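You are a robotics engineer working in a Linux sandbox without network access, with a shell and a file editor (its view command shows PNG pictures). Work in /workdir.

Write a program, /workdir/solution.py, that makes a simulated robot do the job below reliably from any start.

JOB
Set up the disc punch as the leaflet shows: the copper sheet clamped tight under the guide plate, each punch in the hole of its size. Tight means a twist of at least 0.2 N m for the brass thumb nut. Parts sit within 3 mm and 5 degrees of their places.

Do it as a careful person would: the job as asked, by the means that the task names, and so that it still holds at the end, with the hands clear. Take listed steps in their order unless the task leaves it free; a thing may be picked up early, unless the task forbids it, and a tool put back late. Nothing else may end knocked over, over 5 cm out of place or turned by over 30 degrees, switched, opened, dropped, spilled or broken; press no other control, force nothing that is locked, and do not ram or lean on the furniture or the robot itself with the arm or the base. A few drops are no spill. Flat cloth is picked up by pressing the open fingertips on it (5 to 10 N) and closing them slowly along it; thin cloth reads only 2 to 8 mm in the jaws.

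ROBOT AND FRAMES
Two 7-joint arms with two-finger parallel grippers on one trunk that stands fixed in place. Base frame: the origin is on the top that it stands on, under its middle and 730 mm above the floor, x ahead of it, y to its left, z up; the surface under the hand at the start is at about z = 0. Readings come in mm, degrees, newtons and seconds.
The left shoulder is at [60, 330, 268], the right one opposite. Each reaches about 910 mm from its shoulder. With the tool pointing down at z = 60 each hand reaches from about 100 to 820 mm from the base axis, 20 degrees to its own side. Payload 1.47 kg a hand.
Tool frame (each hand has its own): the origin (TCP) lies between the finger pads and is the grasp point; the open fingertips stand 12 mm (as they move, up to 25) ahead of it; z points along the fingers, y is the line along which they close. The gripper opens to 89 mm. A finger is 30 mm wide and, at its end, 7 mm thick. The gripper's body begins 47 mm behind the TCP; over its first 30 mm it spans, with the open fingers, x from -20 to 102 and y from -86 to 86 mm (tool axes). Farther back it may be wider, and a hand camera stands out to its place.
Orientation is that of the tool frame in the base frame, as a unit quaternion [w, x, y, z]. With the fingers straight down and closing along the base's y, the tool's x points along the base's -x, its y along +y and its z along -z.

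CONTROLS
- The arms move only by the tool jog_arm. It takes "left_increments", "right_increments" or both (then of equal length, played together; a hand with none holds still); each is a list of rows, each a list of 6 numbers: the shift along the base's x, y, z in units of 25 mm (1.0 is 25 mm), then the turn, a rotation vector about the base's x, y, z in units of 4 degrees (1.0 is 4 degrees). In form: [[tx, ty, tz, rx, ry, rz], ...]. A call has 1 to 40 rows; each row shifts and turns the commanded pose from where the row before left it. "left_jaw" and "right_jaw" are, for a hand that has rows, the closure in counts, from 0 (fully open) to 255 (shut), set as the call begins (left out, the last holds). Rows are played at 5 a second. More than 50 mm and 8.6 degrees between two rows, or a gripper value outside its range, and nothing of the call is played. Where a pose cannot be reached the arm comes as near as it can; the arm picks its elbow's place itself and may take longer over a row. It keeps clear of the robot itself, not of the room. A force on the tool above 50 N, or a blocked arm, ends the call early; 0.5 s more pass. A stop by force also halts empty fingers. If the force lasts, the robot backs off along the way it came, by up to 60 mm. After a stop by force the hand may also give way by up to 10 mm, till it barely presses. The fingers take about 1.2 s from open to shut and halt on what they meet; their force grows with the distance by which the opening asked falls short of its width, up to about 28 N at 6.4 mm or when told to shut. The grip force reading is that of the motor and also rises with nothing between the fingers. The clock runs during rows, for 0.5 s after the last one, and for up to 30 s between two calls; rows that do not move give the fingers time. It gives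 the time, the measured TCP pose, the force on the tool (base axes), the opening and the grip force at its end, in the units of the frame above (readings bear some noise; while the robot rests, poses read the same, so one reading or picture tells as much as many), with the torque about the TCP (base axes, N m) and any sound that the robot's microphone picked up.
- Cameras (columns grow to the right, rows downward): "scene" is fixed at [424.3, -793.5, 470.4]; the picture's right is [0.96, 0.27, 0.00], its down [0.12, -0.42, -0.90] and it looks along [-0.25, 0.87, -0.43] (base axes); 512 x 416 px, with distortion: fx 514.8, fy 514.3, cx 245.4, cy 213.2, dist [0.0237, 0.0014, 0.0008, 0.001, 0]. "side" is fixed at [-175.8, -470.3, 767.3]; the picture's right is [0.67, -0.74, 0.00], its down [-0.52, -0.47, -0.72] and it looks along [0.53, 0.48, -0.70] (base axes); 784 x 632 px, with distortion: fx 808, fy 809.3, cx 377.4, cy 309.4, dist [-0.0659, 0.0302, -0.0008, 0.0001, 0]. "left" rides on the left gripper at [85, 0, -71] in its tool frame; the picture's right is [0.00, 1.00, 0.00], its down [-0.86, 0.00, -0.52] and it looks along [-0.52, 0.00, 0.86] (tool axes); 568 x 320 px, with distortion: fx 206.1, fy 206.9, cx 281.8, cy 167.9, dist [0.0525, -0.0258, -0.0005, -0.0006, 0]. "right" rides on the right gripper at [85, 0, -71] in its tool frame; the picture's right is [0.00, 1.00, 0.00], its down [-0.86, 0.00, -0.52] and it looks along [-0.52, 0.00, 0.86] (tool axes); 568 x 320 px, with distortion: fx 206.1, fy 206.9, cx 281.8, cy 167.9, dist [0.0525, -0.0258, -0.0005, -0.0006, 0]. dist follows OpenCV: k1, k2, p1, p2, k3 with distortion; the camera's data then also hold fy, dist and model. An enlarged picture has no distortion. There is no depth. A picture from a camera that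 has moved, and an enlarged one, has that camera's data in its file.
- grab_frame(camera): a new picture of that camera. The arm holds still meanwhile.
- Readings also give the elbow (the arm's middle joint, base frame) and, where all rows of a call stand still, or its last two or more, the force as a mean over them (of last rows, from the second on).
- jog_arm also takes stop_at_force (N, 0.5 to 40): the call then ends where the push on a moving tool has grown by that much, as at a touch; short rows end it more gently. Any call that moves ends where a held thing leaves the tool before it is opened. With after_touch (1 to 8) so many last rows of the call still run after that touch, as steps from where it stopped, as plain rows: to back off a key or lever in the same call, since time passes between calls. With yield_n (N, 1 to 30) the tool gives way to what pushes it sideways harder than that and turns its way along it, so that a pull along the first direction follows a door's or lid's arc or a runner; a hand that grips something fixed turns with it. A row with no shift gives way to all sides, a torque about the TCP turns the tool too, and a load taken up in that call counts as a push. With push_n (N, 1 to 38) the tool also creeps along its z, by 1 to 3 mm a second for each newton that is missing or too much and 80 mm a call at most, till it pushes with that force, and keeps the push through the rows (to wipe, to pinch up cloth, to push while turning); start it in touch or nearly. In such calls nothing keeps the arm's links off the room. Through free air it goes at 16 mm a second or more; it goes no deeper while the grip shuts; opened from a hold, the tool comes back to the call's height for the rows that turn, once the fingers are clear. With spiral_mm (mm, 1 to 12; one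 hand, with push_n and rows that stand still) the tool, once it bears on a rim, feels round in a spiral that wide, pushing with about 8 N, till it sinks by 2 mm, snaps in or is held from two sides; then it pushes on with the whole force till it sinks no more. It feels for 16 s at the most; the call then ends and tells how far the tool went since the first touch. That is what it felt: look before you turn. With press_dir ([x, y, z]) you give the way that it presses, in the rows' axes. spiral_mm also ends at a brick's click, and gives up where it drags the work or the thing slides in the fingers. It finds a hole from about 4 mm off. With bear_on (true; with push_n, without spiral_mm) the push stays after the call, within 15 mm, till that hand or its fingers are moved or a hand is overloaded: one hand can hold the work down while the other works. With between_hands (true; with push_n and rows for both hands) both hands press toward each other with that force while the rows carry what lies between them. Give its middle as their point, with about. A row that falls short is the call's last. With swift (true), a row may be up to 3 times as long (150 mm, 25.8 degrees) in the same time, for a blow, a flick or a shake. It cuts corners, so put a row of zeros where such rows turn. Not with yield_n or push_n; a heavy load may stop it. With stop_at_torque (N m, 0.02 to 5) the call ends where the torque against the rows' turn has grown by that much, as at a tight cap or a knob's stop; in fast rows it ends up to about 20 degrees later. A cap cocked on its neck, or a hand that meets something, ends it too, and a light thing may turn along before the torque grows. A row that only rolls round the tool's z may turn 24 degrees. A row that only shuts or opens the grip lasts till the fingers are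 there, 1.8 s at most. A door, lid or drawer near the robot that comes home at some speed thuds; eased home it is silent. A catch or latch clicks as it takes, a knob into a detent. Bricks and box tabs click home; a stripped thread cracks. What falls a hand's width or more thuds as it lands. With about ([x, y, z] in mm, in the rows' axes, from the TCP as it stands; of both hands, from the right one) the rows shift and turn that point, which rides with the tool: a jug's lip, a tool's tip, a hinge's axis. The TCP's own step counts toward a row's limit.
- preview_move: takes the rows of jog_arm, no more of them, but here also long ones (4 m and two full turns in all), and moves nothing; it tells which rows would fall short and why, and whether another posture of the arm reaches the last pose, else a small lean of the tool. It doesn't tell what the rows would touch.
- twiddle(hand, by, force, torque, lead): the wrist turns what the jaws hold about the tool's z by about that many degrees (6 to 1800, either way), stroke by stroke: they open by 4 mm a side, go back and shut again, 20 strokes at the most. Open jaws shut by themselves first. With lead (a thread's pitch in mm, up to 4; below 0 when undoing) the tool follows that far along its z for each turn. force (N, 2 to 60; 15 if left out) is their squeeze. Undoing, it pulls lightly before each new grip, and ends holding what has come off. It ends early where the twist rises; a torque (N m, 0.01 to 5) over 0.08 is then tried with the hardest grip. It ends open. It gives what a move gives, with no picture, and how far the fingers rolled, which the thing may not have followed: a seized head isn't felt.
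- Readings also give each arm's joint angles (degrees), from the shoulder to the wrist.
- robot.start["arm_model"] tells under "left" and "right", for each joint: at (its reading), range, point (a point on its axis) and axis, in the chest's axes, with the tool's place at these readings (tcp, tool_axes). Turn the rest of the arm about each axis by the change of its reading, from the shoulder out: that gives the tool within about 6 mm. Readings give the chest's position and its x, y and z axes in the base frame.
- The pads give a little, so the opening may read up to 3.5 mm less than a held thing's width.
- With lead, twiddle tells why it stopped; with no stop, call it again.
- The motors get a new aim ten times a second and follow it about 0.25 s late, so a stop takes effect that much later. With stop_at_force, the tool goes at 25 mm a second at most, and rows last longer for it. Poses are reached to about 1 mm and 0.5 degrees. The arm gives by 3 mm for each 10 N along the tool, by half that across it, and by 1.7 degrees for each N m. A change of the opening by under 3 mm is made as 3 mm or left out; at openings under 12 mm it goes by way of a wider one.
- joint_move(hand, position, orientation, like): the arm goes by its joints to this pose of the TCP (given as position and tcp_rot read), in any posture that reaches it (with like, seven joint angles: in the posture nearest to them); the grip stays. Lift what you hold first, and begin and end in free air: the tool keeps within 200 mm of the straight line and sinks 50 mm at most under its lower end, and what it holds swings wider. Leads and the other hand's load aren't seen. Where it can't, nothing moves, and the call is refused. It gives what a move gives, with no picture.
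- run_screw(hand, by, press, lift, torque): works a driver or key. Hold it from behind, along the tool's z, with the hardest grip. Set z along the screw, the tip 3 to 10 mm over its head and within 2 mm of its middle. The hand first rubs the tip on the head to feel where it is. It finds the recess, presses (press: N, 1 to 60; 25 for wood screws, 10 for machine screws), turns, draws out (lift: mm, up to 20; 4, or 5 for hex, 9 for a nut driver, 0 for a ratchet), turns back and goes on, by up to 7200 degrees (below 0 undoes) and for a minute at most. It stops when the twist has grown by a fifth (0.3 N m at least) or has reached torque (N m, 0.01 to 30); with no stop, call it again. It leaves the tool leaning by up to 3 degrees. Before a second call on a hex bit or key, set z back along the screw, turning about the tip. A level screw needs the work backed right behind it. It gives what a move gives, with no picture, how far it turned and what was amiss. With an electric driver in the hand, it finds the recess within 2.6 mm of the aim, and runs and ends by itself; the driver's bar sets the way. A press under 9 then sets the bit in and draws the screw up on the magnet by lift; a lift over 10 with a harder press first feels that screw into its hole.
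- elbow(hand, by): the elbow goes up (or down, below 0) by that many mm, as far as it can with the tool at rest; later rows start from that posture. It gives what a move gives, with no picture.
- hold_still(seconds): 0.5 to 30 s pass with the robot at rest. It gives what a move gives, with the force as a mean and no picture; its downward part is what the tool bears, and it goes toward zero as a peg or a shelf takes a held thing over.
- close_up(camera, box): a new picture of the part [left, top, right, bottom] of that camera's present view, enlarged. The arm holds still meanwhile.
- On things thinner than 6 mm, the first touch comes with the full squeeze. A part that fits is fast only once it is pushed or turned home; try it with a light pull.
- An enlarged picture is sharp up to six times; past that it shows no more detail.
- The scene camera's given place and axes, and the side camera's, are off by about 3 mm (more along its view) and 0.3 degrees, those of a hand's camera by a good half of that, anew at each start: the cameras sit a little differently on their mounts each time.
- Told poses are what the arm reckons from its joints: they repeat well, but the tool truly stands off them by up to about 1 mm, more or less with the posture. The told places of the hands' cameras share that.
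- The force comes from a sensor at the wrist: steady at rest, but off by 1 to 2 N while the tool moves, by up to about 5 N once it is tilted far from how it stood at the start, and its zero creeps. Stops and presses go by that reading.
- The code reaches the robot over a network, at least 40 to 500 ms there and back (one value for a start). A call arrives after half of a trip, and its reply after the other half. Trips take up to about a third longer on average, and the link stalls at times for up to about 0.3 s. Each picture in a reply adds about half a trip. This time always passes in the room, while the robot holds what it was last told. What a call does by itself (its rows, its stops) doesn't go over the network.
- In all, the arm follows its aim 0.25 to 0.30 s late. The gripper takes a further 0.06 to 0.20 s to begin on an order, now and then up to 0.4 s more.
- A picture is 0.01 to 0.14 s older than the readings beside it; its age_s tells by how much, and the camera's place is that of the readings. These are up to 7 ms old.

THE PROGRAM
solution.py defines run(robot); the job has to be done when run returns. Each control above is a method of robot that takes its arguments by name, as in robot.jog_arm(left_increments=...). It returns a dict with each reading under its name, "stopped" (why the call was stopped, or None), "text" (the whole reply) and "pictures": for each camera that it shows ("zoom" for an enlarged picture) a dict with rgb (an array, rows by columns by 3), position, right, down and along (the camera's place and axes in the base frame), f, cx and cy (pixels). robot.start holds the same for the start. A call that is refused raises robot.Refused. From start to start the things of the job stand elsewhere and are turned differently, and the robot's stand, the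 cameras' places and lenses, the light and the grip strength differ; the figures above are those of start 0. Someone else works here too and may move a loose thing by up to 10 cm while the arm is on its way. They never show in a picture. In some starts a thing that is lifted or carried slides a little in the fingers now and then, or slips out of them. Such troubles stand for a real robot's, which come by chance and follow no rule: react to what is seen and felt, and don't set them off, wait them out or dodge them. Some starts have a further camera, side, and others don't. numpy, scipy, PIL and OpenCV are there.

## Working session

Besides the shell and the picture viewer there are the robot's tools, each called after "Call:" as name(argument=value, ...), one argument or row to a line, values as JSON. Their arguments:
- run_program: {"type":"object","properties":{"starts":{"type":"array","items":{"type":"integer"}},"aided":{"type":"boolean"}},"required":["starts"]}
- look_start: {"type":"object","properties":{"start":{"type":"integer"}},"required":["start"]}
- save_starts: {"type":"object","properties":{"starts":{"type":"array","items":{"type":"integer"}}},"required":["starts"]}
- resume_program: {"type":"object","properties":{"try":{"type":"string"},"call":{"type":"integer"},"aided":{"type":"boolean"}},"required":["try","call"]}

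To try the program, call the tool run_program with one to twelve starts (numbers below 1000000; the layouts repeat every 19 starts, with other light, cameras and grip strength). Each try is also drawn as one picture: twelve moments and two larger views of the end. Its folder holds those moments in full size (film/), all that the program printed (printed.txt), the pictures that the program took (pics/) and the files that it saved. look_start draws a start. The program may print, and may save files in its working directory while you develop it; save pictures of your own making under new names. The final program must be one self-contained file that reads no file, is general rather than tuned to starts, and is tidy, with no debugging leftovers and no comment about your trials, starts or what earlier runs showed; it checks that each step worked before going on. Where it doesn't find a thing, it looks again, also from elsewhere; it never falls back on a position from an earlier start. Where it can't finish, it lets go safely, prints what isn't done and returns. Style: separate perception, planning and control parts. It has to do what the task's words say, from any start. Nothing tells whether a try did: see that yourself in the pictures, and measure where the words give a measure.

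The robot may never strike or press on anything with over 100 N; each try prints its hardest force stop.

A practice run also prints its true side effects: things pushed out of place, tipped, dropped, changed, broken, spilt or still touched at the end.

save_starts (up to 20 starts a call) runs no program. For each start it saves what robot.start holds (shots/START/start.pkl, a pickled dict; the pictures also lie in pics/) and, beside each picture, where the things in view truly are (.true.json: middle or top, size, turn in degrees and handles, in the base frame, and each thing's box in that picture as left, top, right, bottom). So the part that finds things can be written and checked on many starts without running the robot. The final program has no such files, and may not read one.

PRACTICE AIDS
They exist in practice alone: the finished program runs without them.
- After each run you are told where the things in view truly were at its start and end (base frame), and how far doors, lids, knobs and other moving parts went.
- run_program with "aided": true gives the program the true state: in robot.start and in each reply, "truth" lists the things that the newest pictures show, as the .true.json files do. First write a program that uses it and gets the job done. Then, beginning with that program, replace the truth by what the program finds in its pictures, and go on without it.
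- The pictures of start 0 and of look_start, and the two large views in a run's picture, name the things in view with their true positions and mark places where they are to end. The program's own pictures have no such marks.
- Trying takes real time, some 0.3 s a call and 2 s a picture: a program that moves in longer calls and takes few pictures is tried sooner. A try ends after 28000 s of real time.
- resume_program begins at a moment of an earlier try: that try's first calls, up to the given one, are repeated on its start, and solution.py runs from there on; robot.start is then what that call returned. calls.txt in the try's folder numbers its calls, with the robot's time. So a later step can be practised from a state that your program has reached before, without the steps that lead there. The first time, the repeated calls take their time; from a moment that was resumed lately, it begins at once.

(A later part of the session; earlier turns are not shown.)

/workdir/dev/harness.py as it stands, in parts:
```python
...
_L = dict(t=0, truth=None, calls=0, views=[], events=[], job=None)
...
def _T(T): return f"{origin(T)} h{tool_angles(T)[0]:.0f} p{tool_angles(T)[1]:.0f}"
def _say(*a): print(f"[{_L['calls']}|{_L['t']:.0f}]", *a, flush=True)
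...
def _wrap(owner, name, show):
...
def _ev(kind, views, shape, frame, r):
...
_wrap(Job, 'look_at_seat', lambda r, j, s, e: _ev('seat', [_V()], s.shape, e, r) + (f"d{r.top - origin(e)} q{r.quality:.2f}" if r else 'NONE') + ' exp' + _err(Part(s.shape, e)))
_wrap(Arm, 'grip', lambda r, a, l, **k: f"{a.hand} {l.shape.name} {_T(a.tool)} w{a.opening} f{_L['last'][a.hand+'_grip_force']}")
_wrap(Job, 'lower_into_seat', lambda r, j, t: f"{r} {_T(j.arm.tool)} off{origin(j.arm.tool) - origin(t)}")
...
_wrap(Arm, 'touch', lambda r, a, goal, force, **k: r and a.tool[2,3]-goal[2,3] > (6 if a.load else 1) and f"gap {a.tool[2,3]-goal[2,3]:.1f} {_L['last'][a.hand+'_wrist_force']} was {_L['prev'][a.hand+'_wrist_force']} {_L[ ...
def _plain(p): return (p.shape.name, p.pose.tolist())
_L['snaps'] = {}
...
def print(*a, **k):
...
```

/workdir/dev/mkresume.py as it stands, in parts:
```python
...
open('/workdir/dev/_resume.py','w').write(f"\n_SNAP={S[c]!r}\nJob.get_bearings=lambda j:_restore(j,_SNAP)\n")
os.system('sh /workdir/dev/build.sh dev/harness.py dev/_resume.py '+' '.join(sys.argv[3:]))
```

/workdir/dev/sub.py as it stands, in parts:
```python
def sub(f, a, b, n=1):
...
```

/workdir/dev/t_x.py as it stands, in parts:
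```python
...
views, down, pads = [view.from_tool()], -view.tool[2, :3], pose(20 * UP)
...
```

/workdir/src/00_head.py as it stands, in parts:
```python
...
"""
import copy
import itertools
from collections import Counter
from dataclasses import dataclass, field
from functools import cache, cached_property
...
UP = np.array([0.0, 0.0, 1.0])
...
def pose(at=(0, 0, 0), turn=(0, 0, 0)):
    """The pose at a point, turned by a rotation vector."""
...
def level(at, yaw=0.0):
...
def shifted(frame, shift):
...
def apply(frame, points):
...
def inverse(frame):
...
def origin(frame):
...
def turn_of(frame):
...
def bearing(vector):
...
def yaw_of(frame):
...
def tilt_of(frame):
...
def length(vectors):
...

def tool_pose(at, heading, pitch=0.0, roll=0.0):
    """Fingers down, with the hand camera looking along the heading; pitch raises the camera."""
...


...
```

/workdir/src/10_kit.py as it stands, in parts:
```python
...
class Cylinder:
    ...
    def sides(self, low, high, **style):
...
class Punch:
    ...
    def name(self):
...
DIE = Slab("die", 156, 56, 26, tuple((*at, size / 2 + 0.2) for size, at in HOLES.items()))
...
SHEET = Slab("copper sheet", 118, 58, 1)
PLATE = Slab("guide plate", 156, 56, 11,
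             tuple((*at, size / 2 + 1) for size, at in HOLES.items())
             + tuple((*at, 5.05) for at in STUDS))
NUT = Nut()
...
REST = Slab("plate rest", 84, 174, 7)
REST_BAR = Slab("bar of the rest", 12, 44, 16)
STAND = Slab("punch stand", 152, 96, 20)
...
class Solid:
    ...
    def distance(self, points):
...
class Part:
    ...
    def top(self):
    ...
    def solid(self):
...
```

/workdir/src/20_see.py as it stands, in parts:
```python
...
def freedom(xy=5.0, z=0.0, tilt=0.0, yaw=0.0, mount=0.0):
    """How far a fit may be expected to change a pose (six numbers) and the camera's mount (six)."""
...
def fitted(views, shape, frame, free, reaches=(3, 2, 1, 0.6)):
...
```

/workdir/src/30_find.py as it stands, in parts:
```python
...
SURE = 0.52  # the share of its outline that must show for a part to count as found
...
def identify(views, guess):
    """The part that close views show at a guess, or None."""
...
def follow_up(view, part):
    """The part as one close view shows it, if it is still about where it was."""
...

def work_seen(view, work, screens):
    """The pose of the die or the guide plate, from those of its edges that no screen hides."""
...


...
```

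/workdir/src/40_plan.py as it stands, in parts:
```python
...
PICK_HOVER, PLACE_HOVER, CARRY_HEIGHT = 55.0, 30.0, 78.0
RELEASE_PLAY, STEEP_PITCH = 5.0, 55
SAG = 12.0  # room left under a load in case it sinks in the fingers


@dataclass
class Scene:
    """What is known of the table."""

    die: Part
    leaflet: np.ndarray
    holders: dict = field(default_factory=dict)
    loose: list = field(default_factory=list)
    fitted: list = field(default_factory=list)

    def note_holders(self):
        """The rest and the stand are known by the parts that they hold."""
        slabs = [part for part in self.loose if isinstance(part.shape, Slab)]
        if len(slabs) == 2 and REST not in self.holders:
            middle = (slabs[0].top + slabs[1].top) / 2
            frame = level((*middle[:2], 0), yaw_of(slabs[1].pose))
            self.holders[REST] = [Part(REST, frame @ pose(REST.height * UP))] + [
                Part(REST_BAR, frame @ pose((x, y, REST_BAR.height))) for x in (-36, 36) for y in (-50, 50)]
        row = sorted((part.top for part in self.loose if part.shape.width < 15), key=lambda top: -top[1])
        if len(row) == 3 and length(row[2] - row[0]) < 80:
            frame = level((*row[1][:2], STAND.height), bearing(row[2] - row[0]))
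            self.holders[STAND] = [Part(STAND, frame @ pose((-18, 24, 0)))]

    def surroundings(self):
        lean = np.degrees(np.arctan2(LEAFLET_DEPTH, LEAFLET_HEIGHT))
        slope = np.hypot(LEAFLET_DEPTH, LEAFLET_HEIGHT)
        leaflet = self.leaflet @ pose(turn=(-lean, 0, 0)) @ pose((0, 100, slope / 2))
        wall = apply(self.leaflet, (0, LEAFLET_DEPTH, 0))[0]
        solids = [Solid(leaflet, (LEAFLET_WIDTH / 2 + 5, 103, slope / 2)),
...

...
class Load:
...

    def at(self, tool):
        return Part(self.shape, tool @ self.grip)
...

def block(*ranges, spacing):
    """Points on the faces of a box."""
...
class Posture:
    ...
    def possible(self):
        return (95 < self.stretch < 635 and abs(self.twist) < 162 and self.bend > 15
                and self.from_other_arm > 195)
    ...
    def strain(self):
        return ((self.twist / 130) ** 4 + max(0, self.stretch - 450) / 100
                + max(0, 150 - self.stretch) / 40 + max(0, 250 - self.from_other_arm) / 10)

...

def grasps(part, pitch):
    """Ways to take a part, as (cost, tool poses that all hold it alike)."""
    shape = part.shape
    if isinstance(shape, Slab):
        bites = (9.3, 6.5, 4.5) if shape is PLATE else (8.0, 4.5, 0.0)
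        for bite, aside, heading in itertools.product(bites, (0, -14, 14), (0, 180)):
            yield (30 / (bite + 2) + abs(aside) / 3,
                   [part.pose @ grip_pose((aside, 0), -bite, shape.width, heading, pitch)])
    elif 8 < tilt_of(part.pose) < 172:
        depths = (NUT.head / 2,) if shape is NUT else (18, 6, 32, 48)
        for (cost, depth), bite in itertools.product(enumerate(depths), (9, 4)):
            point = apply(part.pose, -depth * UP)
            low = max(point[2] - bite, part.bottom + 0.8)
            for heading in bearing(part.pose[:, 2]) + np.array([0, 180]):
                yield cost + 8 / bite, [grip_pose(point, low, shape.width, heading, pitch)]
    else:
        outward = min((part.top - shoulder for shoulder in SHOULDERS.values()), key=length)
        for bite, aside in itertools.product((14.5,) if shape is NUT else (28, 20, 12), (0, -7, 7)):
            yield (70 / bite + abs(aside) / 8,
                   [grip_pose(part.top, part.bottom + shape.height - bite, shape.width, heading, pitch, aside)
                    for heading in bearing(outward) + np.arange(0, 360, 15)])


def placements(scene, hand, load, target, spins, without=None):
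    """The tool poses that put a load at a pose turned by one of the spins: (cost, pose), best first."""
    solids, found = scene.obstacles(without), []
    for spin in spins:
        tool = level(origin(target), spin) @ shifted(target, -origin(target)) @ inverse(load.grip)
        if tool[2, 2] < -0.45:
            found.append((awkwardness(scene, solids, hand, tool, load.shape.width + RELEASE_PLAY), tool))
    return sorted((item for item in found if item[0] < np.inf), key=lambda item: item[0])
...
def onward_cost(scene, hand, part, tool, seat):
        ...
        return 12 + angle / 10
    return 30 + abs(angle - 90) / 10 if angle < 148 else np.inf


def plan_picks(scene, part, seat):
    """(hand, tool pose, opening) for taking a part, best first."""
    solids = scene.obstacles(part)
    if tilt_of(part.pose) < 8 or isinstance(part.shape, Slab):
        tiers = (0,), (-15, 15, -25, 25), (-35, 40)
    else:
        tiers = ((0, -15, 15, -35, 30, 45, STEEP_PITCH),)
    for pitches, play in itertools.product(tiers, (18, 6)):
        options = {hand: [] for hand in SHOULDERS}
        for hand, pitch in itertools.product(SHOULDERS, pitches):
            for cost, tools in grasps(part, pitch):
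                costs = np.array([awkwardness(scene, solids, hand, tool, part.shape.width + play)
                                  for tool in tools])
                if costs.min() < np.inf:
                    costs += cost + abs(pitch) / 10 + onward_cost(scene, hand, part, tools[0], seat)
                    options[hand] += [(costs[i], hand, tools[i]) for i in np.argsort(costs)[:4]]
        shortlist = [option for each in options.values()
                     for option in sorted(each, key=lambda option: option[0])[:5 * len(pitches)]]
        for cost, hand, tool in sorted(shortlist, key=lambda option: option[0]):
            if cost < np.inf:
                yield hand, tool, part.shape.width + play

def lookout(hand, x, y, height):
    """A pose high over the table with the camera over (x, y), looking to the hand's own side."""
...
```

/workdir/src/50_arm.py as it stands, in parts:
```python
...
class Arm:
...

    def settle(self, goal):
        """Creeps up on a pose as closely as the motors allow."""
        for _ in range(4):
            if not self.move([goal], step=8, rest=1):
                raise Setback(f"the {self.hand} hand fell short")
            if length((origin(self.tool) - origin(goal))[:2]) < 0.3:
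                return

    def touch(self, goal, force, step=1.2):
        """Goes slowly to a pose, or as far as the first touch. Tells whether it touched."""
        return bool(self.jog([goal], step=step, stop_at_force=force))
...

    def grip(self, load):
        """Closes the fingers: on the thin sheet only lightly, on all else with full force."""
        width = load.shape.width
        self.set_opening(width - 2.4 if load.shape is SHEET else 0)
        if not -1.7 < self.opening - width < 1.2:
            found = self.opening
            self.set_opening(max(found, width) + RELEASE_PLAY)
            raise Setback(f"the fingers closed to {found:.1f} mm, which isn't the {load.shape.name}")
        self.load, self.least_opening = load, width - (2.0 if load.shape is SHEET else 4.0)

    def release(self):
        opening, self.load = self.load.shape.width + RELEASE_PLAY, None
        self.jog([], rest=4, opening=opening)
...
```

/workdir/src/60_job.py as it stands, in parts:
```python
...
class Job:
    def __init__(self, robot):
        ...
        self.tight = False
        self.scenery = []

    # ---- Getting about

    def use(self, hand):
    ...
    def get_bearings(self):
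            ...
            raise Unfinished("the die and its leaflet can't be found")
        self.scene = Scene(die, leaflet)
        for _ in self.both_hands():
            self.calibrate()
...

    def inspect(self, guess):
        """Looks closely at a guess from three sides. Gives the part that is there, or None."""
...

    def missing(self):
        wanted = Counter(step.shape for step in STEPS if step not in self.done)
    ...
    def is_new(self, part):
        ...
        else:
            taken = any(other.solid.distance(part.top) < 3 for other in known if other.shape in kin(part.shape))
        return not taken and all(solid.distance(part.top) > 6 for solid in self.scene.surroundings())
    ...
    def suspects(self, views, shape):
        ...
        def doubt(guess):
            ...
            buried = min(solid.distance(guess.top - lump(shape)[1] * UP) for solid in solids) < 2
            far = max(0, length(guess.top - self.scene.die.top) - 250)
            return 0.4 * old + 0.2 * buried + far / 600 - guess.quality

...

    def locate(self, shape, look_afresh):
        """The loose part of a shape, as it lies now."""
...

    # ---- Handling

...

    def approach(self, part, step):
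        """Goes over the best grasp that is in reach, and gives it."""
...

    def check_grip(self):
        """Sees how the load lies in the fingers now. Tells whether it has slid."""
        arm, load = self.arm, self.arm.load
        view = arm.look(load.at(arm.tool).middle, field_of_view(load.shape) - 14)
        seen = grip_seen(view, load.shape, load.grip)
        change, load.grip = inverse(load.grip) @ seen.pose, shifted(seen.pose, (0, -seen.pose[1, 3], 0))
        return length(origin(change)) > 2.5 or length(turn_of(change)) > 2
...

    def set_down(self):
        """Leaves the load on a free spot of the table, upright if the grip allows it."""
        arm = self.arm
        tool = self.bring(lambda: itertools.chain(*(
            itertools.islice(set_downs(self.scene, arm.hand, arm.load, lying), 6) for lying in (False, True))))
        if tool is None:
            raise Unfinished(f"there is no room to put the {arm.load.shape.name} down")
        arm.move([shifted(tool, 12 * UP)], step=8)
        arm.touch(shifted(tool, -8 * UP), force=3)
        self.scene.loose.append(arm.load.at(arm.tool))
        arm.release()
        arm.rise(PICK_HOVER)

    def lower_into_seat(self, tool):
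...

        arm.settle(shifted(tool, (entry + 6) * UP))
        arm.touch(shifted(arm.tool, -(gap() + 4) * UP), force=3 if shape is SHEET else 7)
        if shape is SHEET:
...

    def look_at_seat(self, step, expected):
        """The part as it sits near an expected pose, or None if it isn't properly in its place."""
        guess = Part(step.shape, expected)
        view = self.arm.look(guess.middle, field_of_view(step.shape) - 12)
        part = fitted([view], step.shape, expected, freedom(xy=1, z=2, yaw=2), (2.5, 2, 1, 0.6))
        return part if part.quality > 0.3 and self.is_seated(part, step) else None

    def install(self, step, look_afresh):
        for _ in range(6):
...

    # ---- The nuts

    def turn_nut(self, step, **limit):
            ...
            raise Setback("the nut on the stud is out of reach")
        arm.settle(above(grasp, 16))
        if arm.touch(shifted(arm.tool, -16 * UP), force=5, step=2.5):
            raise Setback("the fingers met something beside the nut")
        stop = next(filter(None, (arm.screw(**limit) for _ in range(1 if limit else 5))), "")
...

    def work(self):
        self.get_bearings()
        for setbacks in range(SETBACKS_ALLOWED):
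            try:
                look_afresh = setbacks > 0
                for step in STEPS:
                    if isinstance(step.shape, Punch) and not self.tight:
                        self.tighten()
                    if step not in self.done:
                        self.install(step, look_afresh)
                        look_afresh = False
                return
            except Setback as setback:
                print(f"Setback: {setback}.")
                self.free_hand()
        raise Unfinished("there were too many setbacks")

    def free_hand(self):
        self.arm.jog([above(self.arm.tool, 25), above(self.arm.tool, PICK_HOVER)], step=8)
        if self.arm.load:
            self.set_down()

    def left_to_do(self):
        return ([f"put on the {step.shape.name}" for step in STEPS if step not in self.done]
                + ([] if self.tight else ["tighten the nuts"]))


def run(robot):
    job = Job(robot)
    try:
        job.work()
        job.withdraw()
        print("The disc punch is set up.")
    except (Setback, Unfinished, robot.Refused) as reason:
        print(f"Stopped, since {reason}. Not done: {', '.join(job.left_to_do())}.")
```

```bash
cd /workdir
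cat > /tmp/e.py <<'E'
exec(open('/workdir/dev/sub.py').read())
sub('src/00_head.py','import copy\n','import copy\nimport heapq\n')
sub('src/40_plan.py','return (95 < self.stretch < 635','return (115 < self.stretch < 635')
sub('src/40_plan.py','''        return ((self.twist / 130) ** 4 + max(0, self.stretch - 450) / 100
                + max(0, 150 - self.stretch) / 40 + max(0, 250 - self.from_other_arm) / 10)''',
'''        return ((self.twist / 130) ** 4 + max(0, self.stretch - 450) / 100
                + (max(0, 165 - self.stretch) / 13) ** 2 + max(0, 250 - self.from_other_arm) / 10)''')
s=open('src/40_plan.py').read()
a=s.index('def plan_picks'); b=s.index('def lookout')
s=s[:a]+'''def plan_picks(scene, part, seat):
    """(hand, tool pose, opening) for taking a part, best first."""
    solids, ready, serial = scene.obstacles(part), [], itertools.count()
    ways = [(cost + abs(pitch) / 10 + risk, part.shape.width + play, tools)
            for pitch in PITCHES for cost, tools in grasps(part, pitch) for play, risk in ((18, 0), (7, 3))]
    for cost, opening, tools in sorted(ways, key=lambda way: way[0]):
        while ready and ready[0][0] < cost + 2:
            yield heapq.heappop(ready)[2:]
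        for hand in SHOULDERS:
            costs = np.array([awkwardness(scene, solids, hand, tool, opening) for tool in tools])
            if costs.min() < np.inf:
                costs += cost + onward_cost(scene, hand, part, tools[0], seat)
            for index in np.argsort(costs)[:4]:
                if costs[index] < np.inf:
                    heapq.heappush(ready, (costs[index], next(serial), hand, tools[index], opening))
    while ready:
        yield heapq.heappop(ready)[2:]


'''+s[b:]
s=s.replace('''RELEASE_PLAY, STEEP_PITCH = 5.0, 55
''','''RELEASE_PLAY, STEEP_PITCH = 5.0, 55
PITCHES = (0, -15, 15, -25, 30, -35, 45, STEEP_PITCH)
''')
open('src/40_plan.py','w').write(s)
E
cat dev/sub.py; python /tmp/e.py; python dev/t_plan2.py; for r in 018_start1 020_start6 018_start11; do grep -B3 'left the fingers' runs/$r/trace.txt | cut -c1-150;  grep 'left the fingers' runs/$r/printed.txt; done
```

```text
def sub(f, a, b, n=1):
    p='/workdir/'+f; s=open(p).read()
    assert s.count(a)>=1, ('missing',f,a[:60])
    assert n==0 or s.count(a)==n, ('count',s.count(a),f,a[:60])
    open(p,'w').write(s.replace(a,b))
right [ 45. -99.  32.] [170. -35.] 44.0 stretch 180.0 foot [9, 9, 26] ped 161
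right [  50. -100.   32.] [170. -25.] 44.0 stretch 164.0 foot [3, 3, 21] ped 161
left [ 45. -99.  32.] [170. -35.] 44.0 stretch 403.0 foot [9, 9, 26] ped 366
right [  51. -100.   32.] [170. -35.] 44.0 stretch 182.0 foot [15, 15, 31] ped 161
left [  51. -100.   32.] [170. -35.] 44.0 stretch 406.0 foot [15, 15, 31] ped 367
right [ 40. -98.  32.] [170. -35.] 44.0 stretch 178.0 foot [4, 4, 20] ped 161
1.3028557300567627
left [ 124. -256.   61.] [-131.  -35.] 34 stretch 443.0 foot [145, 147, 148] ped 468
left [ 128. -252.   61.] [-131.  -35.] 34 stretch 440.0 foot [145, 146, 147] ped 465
left [ 125. -250.   61.] [-116.  -35.] 34 stretch 417.0 foot [119, 126, 127] ped 444
left [ 123. -255.   61.] [-116.  -35.] 34 stretch 421.0 foot [122, 128, 129] ped 449
left [ 124. -256.   69.] [-131.  -35.] 34 stretch 442.0 foot [145, 148, 149] ped 468
left [ 128. -252.   69.] [-131.  -35.] 34 stretch 439.0 foot [145, 147, 148] ped 465
1.2595820426940918
right [ 241. -245.   31.] [-124.  -15.] 44.0 stretch 184.0 foot [219, 219, 219] ped 154
left [ 241. -245.   31.] [56. 15.] 44.0 stretch 492.0 foot [219, 219, 219] ped 510
left [ 241. -245.   31.] [-124.  -15.] 44.0 stretch 492.0 foot [219, 219, 219] ped 510
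right [ 241. -245.   31.] [56. 15.] 44.0 stretch 184.0 foot [219, 219, 219] ped 115
left [ 239. -248.   28.] [56.  0.] 44.0 stretch 529.0 foot [221, 221, 221] ped 534
left [ 239. -248.   28.] [-124.    0.] 44.0 stretch 529.0 foot [221, 221, 221] ped 527
1.993786096572876
right [ 152. -270.   61.] [-147.  -25.] 40 stretch 153.0 foot [191, 192, 193] ped 88
left [ 146. -270.   61.] [-117.  -35.] 40 stretch 440.0 foot [149, 154, 156] ped 470
right [ 150. -268.   61.] [-132.  -25.] 40 stretch 152.0 foot [175, 176, 177] ped 83
right [ 152. -270.   69.] [-147.  -25.] 40 stretch 156.0 foot [191, 192, 194] ped 88
left [ 149. -265.   61.] [-117.  -35.] 40 stretch 437.0 foot [147, 153, 154] ped 466
left [ 147. -271.   69.] [-132.  -35.] 40 stretch 464.0 foot [174, 175, 176] ped 489
1.2271802425384521
[100|176] identify #6 [378.5 189.4  27. ] -> guide plate [378.3 190.2  26.1] yaw-87.9 tilt0.0 q0.85 err[-0.7  1.2 -0.4] ttilt0
[103|179] follow_up #7 d[ 0.   0.1 -0.3] q0.65 err[-0.6  1.3 -0.7] ttilt0
[108|189] grip left guide plate [378.4 190.4  38.6] h92 p-0 w56.0 f27.8
Setback: the guide plate left the fingers.
[111] Setback: the guide plate left the fingers.
[114|207] identify #6 [373.4  89.7  27. ] -> guide plate [373.3  89.5  25.5] yaw-77.2 tilt0.0 q0.87 err[-0.7  0.5 -1. ] ttilt0
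[122|229] follow_up #7 d[ 0.1 -1.3 -0.1] q0.69 err[-0.6 -0.8 -1.1] ttilt0
[125|237] grip right guide plate [374.1  87.9  41.3] h-77 p0 w56.0 f28.1
Setback: the guide plate left the fingers.
[126] Setback: the guide plate left the fingers.
[170|288] identify #16 [ 346.1 -334.5   13.9] -> thumb nut [ 346.1 -334.8   17. ] yaw0.0 tilt0.0 q0.84 err[ 0.1  1.2 -0.5] ttilt0
[173|294] follow_up #17 d[-0.7 -1.5  0. ] q0.76 err[-0.6 -0.3 -0.5] ttilt0
[179|304] grip right thumb nut [ 345.4 -336.8   28.8] h-180 p-0 w25.3 f27.9
Setback: the thumb nut left the fingers.
[180] Setback: the thumb nut left the fingers.
```

```bash
cd /workdir && cat > /tmp/e.py <<'E'
exec(open('/workdir/dev/sub.py').read())
P='src/40_plan.py'
def between(f,a,b,new):
    s=open('/workdir/'+f).read(); i=s.index(a); j=s.index(b,i) if b else len(s)
    open('/workdir/'+f,'w').write(s[:i]+new+s[j:])
between(P,'    def note_holders','    def surroundings','''    def note_holders(self):
        """The rest and the stand are known by the parts that they hold."""
        slabs = [part for part in self.loose if isinstance(part.shape, Slab)
                 and abs(part.bottom - REST_BAR.height) < 3]
        if len(slabs) == 2 and abs(length(slabs[0].top - slabs[1].top) - 100) < 5:
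            frame = level((slabs[0].top + slabs[1].top) * [0.5, 0.5, 0], yaw_of(slabs[1].pose))
            bars = [Part(REST_BAR, frame @ pose((x, y, REST_BAR.height)))
                    for x in (-36, 36) for y in (-50, 50)]
            self.holders[REST] = [Part(REST, frame @ pose(REST.height * UP)), *bars]
        row = sorted((part.top for part in self.loose if part.shape.width < 15 and part.top[2] > 55),
                     key=lambda top: -top[1])
        if len(row) == 3 and length(row[2] - row[0]) < 80 and length(row[0] + row[2] - 2 * row[1]) < 9:
            frame = level((*row[1][:2], STAND.height), bearing(row[2] - row[0]))
            self.holders[STAND] = [Part(STAND, frame @ pose((-18, 24, 0)))]

''')
between(P,'@dataclass\nclass Load','    def at(self, tool)','''@dataclass
class Load:
    """A part in the fingers, with its pose in the tool's frame and the tool pose that took it."""

    shape: object
    grip: np.ndarray
    source: np.ndarray

    @classmethod
    def taken(cls, part, tool):
        """Closing fingers centre a part and square it to their pads."""
        grip = inverse(tool) @ part.pose
        square = pose(origin(grip) * [1, 0, 1], (0, bearing(grip[[2, 0], 2]), 0))
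        if isinstance(part.shape, Slab):
            square = square @ level((0, 0, 0), 90 * round(yaw_of(inverse(square) @ grip) / 90))
        elif abs(grip[1, 2]) > 0.6:
            square = inverse(tool) @ level(part.top, bearing(part.pose[:, 2])) @ pose(turn=(0, 90, 0))
        return cls(part.shape, square, tool)

    @property
    def by_its_ends(self):
        return abs(self.grip[1, 2]) > 0.6

    @property
    def width(self):
        return self.shape.height if self.by_its_ends else self.shape.width

''')
between(P,'def grasps','def placements','''def grasps(part, pitch):
    """Ways to take a part, as (cost, tool poses that all hold it alike)."""
    shape = part.shape
    if isinstance(shape, Slab):
        bites = (9.3, 6.5, 4.5) if shape is PLATE else (8.0, 4.5, -1.5)
        for (cost, bite), aside, heading in itertools.product(zip((2.5, 4, 7), bites),
                                                              (0, -14, 14, -28, 28), (0, 180)):
            yield (cost + abs(aside) / 3,
                   [part.pose @ grip_pose((aside, 0), -bite, shape.width, heading, pitch)])
    elif 8 < tilt_of(part.pose) < 172:
        headings = bearing(part.pose[:, 2]) + np.array([0, 180])
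        depths = (NUT.head / 2,) if shape is NUT else (18, 6, 32, 48)
        for (cost, depth), bite, heading in itertools.product(enumerate(depths), (9, 3), headings):
            point = apply(part.pose, -depth * UP)
            low = max(point[2] - bite, part.bottom + 0.8)
            yield cost + 6 / bite, [grip_pose(point, low, shape.width, heading, pitch)]
        if abs(tilt_of(part.pose) - 90) < 12 and abs(pitch) <= 30:
            low = part.bottom + shape.width / 4
            for aside, heading in itertools.product((0, -7, 7, -13, 13), headings + 90):
                yield 3 + abs(aside) / 8, [grip_pose(part.middle, low, shape.height, heading, pitch, aside)]
    else:
        outward = min((part.top - shoulder for shoulder in SHOULDERS.values()), key=length)
        for bite, aside in itertools.product((14.5, 7.5) if shape is NUT else (28, 20, 12), (0, -7, 7)):
            yield (70 / bite + abs(aside) / 8,
                   [grip_pose(part.top, part.bottom + shape.height - bite, shape.width, heading, pitch, aside)
                    for heading in bearing(outward) + np.arange(0, 360, 15)])


''')
sub(P,'tool, load.shape.width + RELEASE_PLAY)','tool, load.width + RELEASE_PLAY)')
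sub(P,'''    ways = [(cost + abs(pitch) / 10 + risk, part.shape.width + play, tools)''','''    ways = [(cost + abs(pitch) / 10 + risk, Load.taken(part, tools[0]).width + play, tools)''')
sub(P,'''    return 30 + abs(angle - 90) / 10 if angle < 148 else np.inf''','''    return 30 + abs(angle - 90) / 10 if angle < 148 and not isinstance(part.shape, Slab) else np.inf''')
A='src/50_arm.py'
sub(A,'width = load.shape.width\n','width = load.width\n')
sub(A,'self.load.shape.width + RELEASE_PLAY','self.load.width + RELEASE_PLAY')
J='src/60_job.py'
sub(J,'''        self.scenery = []
''','''        self.scenery = []
        self.failed_grasps = []
        self.mishap = None
''')
between(J,'    def inspect(self, guess)','    def missing','''    def views_of(self, point, radius):
        """Close views of a spot from three sides."""
        if abs(point[1] + 70) > 110:
            self.use("left" if point[1] > 0 else "right")
        return [self.arm.look(point, radius) for station in inspection_stations(self.arm.hand, point)
                if self.travel(station, opening=FULL_OPENING)]

    def inspect(self, guess):
        """The part that a close look shows at a guess, or None."""
        views = self.views_of(guess.top, field_of_view(guess.shape) + 10)
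        return identify(views, guess) if len(views) > 1 else None

''')
sub(J,'other.solid.distance(part.top) < 3 for','other.solid.distance(part.top) < 4 for')
sub(J,'''            far = max(0, length(guess.top - self.scene.die.top) - 250)
''','''            far = length(guess.top - self.mishap) / 2
''')
sub(J,'''        self.scene = Scene(die, leaflet)
''','''        self.scene, self.mishap = Scene(die, leaflet), die.top
''')
between(J,'    def locate(','    # ---- Handling','''    def locate(self, step):
        """A loose part for a step, as it lies now."""
        for attempt in range(4):
            if attempt:
                self.count_parts(self.survey(attempt))
            guesses = [part for part in self.scene.loose if part.shape == step.shape]
            if guesses:
                guess = min(guesses, key=lambda part: length(part.top - origin(self.seat(step))))
                part = self.inspect(guess)
                self.scene.loose.remove(guess)
                if part:
                    self.scene.loose.append(part)
                    if part.shape == step.shape:
                        return part
                self.mishap = guess.top
        raise Unfinished(f"the {step.shape.name} can't be found")

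    def check_work(self):
        """Looks at all that has been put on, and takes back the steps whose parts are out of place."""
        views = self.views_of(self.scene.die.top + 25 * UP, field_of_view(DIE))
        for step, part in list(self.done.items()):
            hidden = step.shape is SHEET and PLATE_STEP in self.done
            seen = part if hidden else seen_again(views, part)
            if not (seen and self.is_seated(seen, step)):
                self.scene.fitted.remove(self.done.pop(step))

''')
between(J,'    def approach(','    def check_grip','''    def approaches(self, part, step):
        """Goes over one grasp in reach after the other, first those unlike the ones that failed."""
        for margin, since in ((7, 0), (3, len(self.failed_grasps))):
            for hand, grasp, opening in itertools.islice(plan_picks(self.scene, part, self.seat(step)), 120):
                if any(hand == other and alike(grasp, failed) for other, failed in self.failed_grasps[since:]):
                    continue
                self.use(hand)
                self.arm.set_opening(opening)
                if self.travel(above(grasp, PICK_HOVER), [above(grasp, 25), grasp], margin=margin):
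                    yield grasp
                    self.failed_grasps.append((hand, grasp))

    def take_hold(self, part, grasp):
        """From over a grasp, aims once more, goes down and grips. Tells whether that worked."""
        arm = self.arm
        seen = follow_up(arm.look(part.middle, field_of_view(part.shape) - 12), part)
        if seen.quality < SURE - 0.08:
            raise Setback(f"the {part.shape.name} is no longer where it was")
        if isinstance(part.shape, Slab) or tilt_of(part.pose) > 45:
            grasp = seen.pose @ inverse(part.pose) @ grasp
        else:
            grasp = shifted(grasp, seen.top - part.top)
        if not arm.settle(shifted(grasp, 28 * UP)):
            return False
        if part.shape is SHEET and fingertip_height(inverse(seen.pose) @ grasp, SHEET.width) > -2:
            arm.set_opening(SHEET.width + 6)
            arm.touch(shifted(grasp, -9 * UP), force=3, step=0.8)
        else:
            arm.touch(grasp, force=4, step=2.5)
        return arm.tool[2, 3] < grasp[2, 3] + 3 and arm.grip(Load.taken(seen, arm.tool))

    def pick(self, part, step):
        for tries, grasp in enumerate(self.approaches(part, step), 1):
            if self.take_hold(part, grasp):
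                self.scene.loose.remove(part)
                self.arm.rise(PLACE_HOVER, step=8)
                return
            self.arm.rise(PICK_HOVER)
            if tries == 5:
                raise Setback(f"the fingers get no hold on the {part.shape.name}")
        raise Unfinished(f"neither hand can get at the {part.shape.name}")

''')
sub(J,'''        arm, load = self.arm, self.arm.load
''','''        arm, load = self.arm, self.arm.load
        if load.by_its_ends:
            return False
''')
between(J,'    def set_down(','        arm.move([shifted(tool, 12','''    def set_down(self):
        """Leaves the load on a free spot, upright if the grip allows it, or else where it came from."""
        arm = self.arm

        def choices():
            for lying in (False, True):
                yield from itertools.islice(set_downs(self.scene, arm.hand, arm.load, lying), 5)
            yield arm.load.source

        tool = self.bring(choices)
        if tool is None:
            raise Unfinished(f"there is no room to put the {arm.load.shape.name} down")
''')
sub(J,'''        arm.settle(shifted(tool, (entry + 6) * UP))
''','''        if not arm.settle(shifted(tool, (entry + 6) * UP)):
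            return False
''')
between(J,'    def install(','    # ---- The nuts','''    def install(self, step):
        for _ in range(6):
            part = self.locate(step)
            if self.is_seated(part, step):
                self.scene.loose.remove(part)
                break
            hides_sheet = self.lies_on_sheet(part)
            self.pick(part, step)
            if not hides_sheet and self.put_on(step):
                part = self.look_at_seat(step, self.seat(step))
                if not part:
                    raise Setback(f"the {step.shape.name} doesn't show in its place")
                break
            self.set_down()
            if hides_sheet:
                raise Setback("the guide plate may have shifted the sheet")
        else:
            raise Setback(f"no grip on the {step.shape.name} lets it be put in its place")
        self.done[step] = part
        self.scene.fitted.append(part)

    def lies_on_sheet(self, part):
        return part.shape is PLATE and part.solid.distance(self.scene.die.top) < 50 and part.top[2] > DIE.height

''')
sub(J,'''        arm.settle(above(grasp, 16))
        if arm.touch(''','''        if not arm.settle(above(grasp, 16)) or arm.touch(''')
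sub(J,'the fingers met something beside the nut','the fingers don\'t get down beside the nut')
between(J,'    def work(self)',None,'''    def work(self):
        self.get_bearings()
        for setbacks in range(SETBACKS_ALLOWED):
            try:
                if setbacks:
                    self.recover()
                for step in STEPS:
                    if isinstance(step.shape, Punch) and not self.tight:
                        self.tighten()
                    if step not in self.done:
                        self.install(step)
                self.check_work()
                if not self.left_to_do():
                    return
            except Setback as setback:
                print(f"Setback: {setback}.")
                self.mishap = origin(self.arm.tool)
        raise Unfinished("there were too many setbacks")

    def recover(self):
        """Frees the hand and finds out how things stand."""
        self.free_hand()
        self.count_parts(self.survey(0))
        if self.done and not any(map(self.lies_on_sheet, self.scene.loose)):
            self.check_work()

    def free_hand(self):
        self.arm.jog([above(self.arm.tool, 25), above(self.arm.tool, PICK_HOVER)], step=8)
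        if self.arm.load:
            self.set_down()

    def left_to_do(self):
        return ([f"put on the {step.shape.name}" for step in STEPS if step not in self.done]
                + ([] if self.tight else ["tighten the nuts"]))


def run(robot):
    job = Job(robot)
    troubles = Setback, Unfinished, robot.Refused
    try:
        job.work()
        print("The disc punch is set up.")
    except troubles as reason:
        print(f"Stopped, since {reason}. Not done: {', '.join(job.left_to_do())}.")
        with suppress(*troubles):
            job.free_hand()
    with suppress(*troubles):
        job.withdraw()
''')
sub('src/00_head.py','from dataclasses','from contextlib import suppress\nfrom dataclasses')
between(A,'    def settle(','    def touch(','''    def settle(self, goal):
        """Creeps up on a pose as closely as the motors allow. Tells whether it is in reach."""
        for _ in range(4):
            if not self.move([goal], step=8, rest=1):
                return False
            if length((origin(self.tool) - origin(goal))[:2]) < 0.3:
                break
        return True

''')
between(A,'    def grip(','    def release(','''    def grip(self, load):
        """Closes the fingers, on the thin sheet only lightly. Tells whether they hold the load."""
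        self.set_opening(load.width - 2.4 if load.shape is SHEET else 0)
        if -1.7 < self.opening - load.width < 1.2:
            self.load, self.least_opening = load, load.width - (2.0 if load.shape is SHEET else 4.0)
            return True
        self.set_opening(max(self.opening, load.width) + RELEASE_PLAY)
        return False

''')
sub(P,'def block(*ranges','''def fingertip_height(tool, opening):
    """The height of the fingertips' lowest corner."""
    corners = [(side * FINGER_HALF_WIDTH, 0, finger_reach(opening)) for side in (1, -1)]
    return apply(tool, corners)[:, 2].min()


def block(*ranges''')
sub('src/00_head.py','def tool_pose(','''def alike(frame, other):
    difference = inverse(frame) @ other
    return length(origin(difference)) < 20 and length(turn_of(difference)) < 12


def tool_pose(''')
sub('src/30_find.py','def work_seen(','''def seen_again(views, part):
    """A part that has been put on, as the views show it, or None. Its neighbours may hide much of it."""
    seen = fitted(views, part.shape, part.pose, freedom(xy=2, z=2, yaw=2), (2.5, 2, 1, 0.6))
    return seen if seen.quality > 0.3 else None


def work_seen(''')
between(J,'    def look_at_seat','    def install','''    def look_at_seat(self, step, expected):
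        """The part as it sits near an expected pose, or None if it isn't properly in its place."""
        guess = Part(step.shape, expected)
        part = seen_again([self.arm.look(guess.middle, field_of_view(step.shape) - 12)], guess)
        return part if part and self.is_seated(part, step) else None

''')
sub('src/30_find.py','freedom(xy=2, z=2, yaw=2), (2.5','freedom(xy=1, z=2, yaw=2), (2.5')
H='dev/harness.py'
sub(H,'''_wrap(Arm, 'grip', lambda r, a, l, **k: f"{a.hand}''','''_wrap(Arm, 'grip', lambda r, a, l, **k: f"{r} {a.hand}''')
sub(H,'def _plain(p)','''_wrap(Job, 'take_hold', lambda r, j, p, g: not r and f"FAILED {j.arm.hand} {_T(g)} at {_T(j.arm.tool)}")
_L['chk'] = []
_wrap(_G, 'seen_again', lambda r, vs, p: _L['chk'].append((_ev('again', vs, p.shape, p.pose, r), f"{p.shape.name[:2]}:" + (f"{r.quality:.2f}/{length(r.top-p.top):.1f}" if r else 'NONE'))) if len(vs) > 1 else None)
def _chk(r, j):
    c, _L['chk'] = _L['chk'], []
    return (c[0][0] if c else '') + ' '.join(x[1] for x in c) + f" done {len(j.done)}"
_wrap(Job, 'check_work', _chk)
def _plain(p)''')
E
python /tmp/e.py && cat >> dev/sub.py <<'E'
def between(f,a,b,new):
    s=open('/workdir/'+f).read(); i=s.index(a); j=s.index(b,i) if b else len(s)
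    open('/workdir/'+f,'w').write(s[:i]+new+s[j:])
E
cat > dev/sabot.py <<'E'

# ---------------- sabotage: drops parts ----------------
SETBACKS_ALLOWED = 22
_S = dict(rng=None, dropped=set(), step=None, plan=None)
_DROP = globals().get('_DROP', lambda i, rng: rng.random() < (0.7 if i < 2 else 0.5))
def _let_go(arm, where):
    load, arm.load = arm.load, None
    _say('SABOTAGE', load.shape.name, where, _T(arm.tool))
    return load
_pick0 = Job.pick
def _pick(j, part, step):
    if _S['rng'] is None: _S['rng'] = np.random.default_rng(int(abs(j.scene.die.top[0]) * 1e4) + globals().get('_SEED', 0))
    _pick0(j, part, step)
    rng = _S['rng']
    if step not in _S['dropped']:
        _S['dropped'].add(step)
        if _DROP(STEPS.index(step), rng):
            if rng.random() < 0.3:
                load = _let_go(j.arm, 'lift'); j.arm.jog([], rest=4, opening=load.width + 4)
                raise Setback('sabotage')
            _S['plan'] = rng.uniform(0.05, 0.9)
Job.pick = _pick
_move0 = Arm.move
def _move(a, poses, **k):
    if a.load and _S['plan'] and len(poses) > 2:
        n = max(1, int(_S['plan'] * (len(poses) - 1))); _S['plan'] = None
        _move0(a, poses[:n], **k)
        load = _let_go(a, f'route {n}/{len(poses)}')
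        if isinstance(load.shape, Slab): a.jog([], rest=4, opening=load.width + 4)
        else: a.jog(poses[n:n + 3], opening=load.width + 4)
        raise Setback('sabotage')
    return _move0(a, poses, **k)
Arm.move = _move
_inst1 = Job.install
def _inst2(j, step):
    global STEPS
    try: _inst1(j, step)
    except Unfinished as e:
        print('GIVEUP ' + str(e))
        if isinstance(step.shape, Slab): raise
        j.free_hand(); _S.setdefault('skip', set()).add(step)
def _inst3(j, step):
    if step not in _S.get('skip', ()): _inst2(j, step)
Job.install = _inst3
Job.tighten = lambda j: setattr(j, 'tight', True)
_ltd = Job.left_to_do
Job.left_to_do = lambda j: _ltd(j)[len(_S.get('skip', ())):]
E
sh dev/build.sh dev/harness.py
```

```text
1844 solution.py
```

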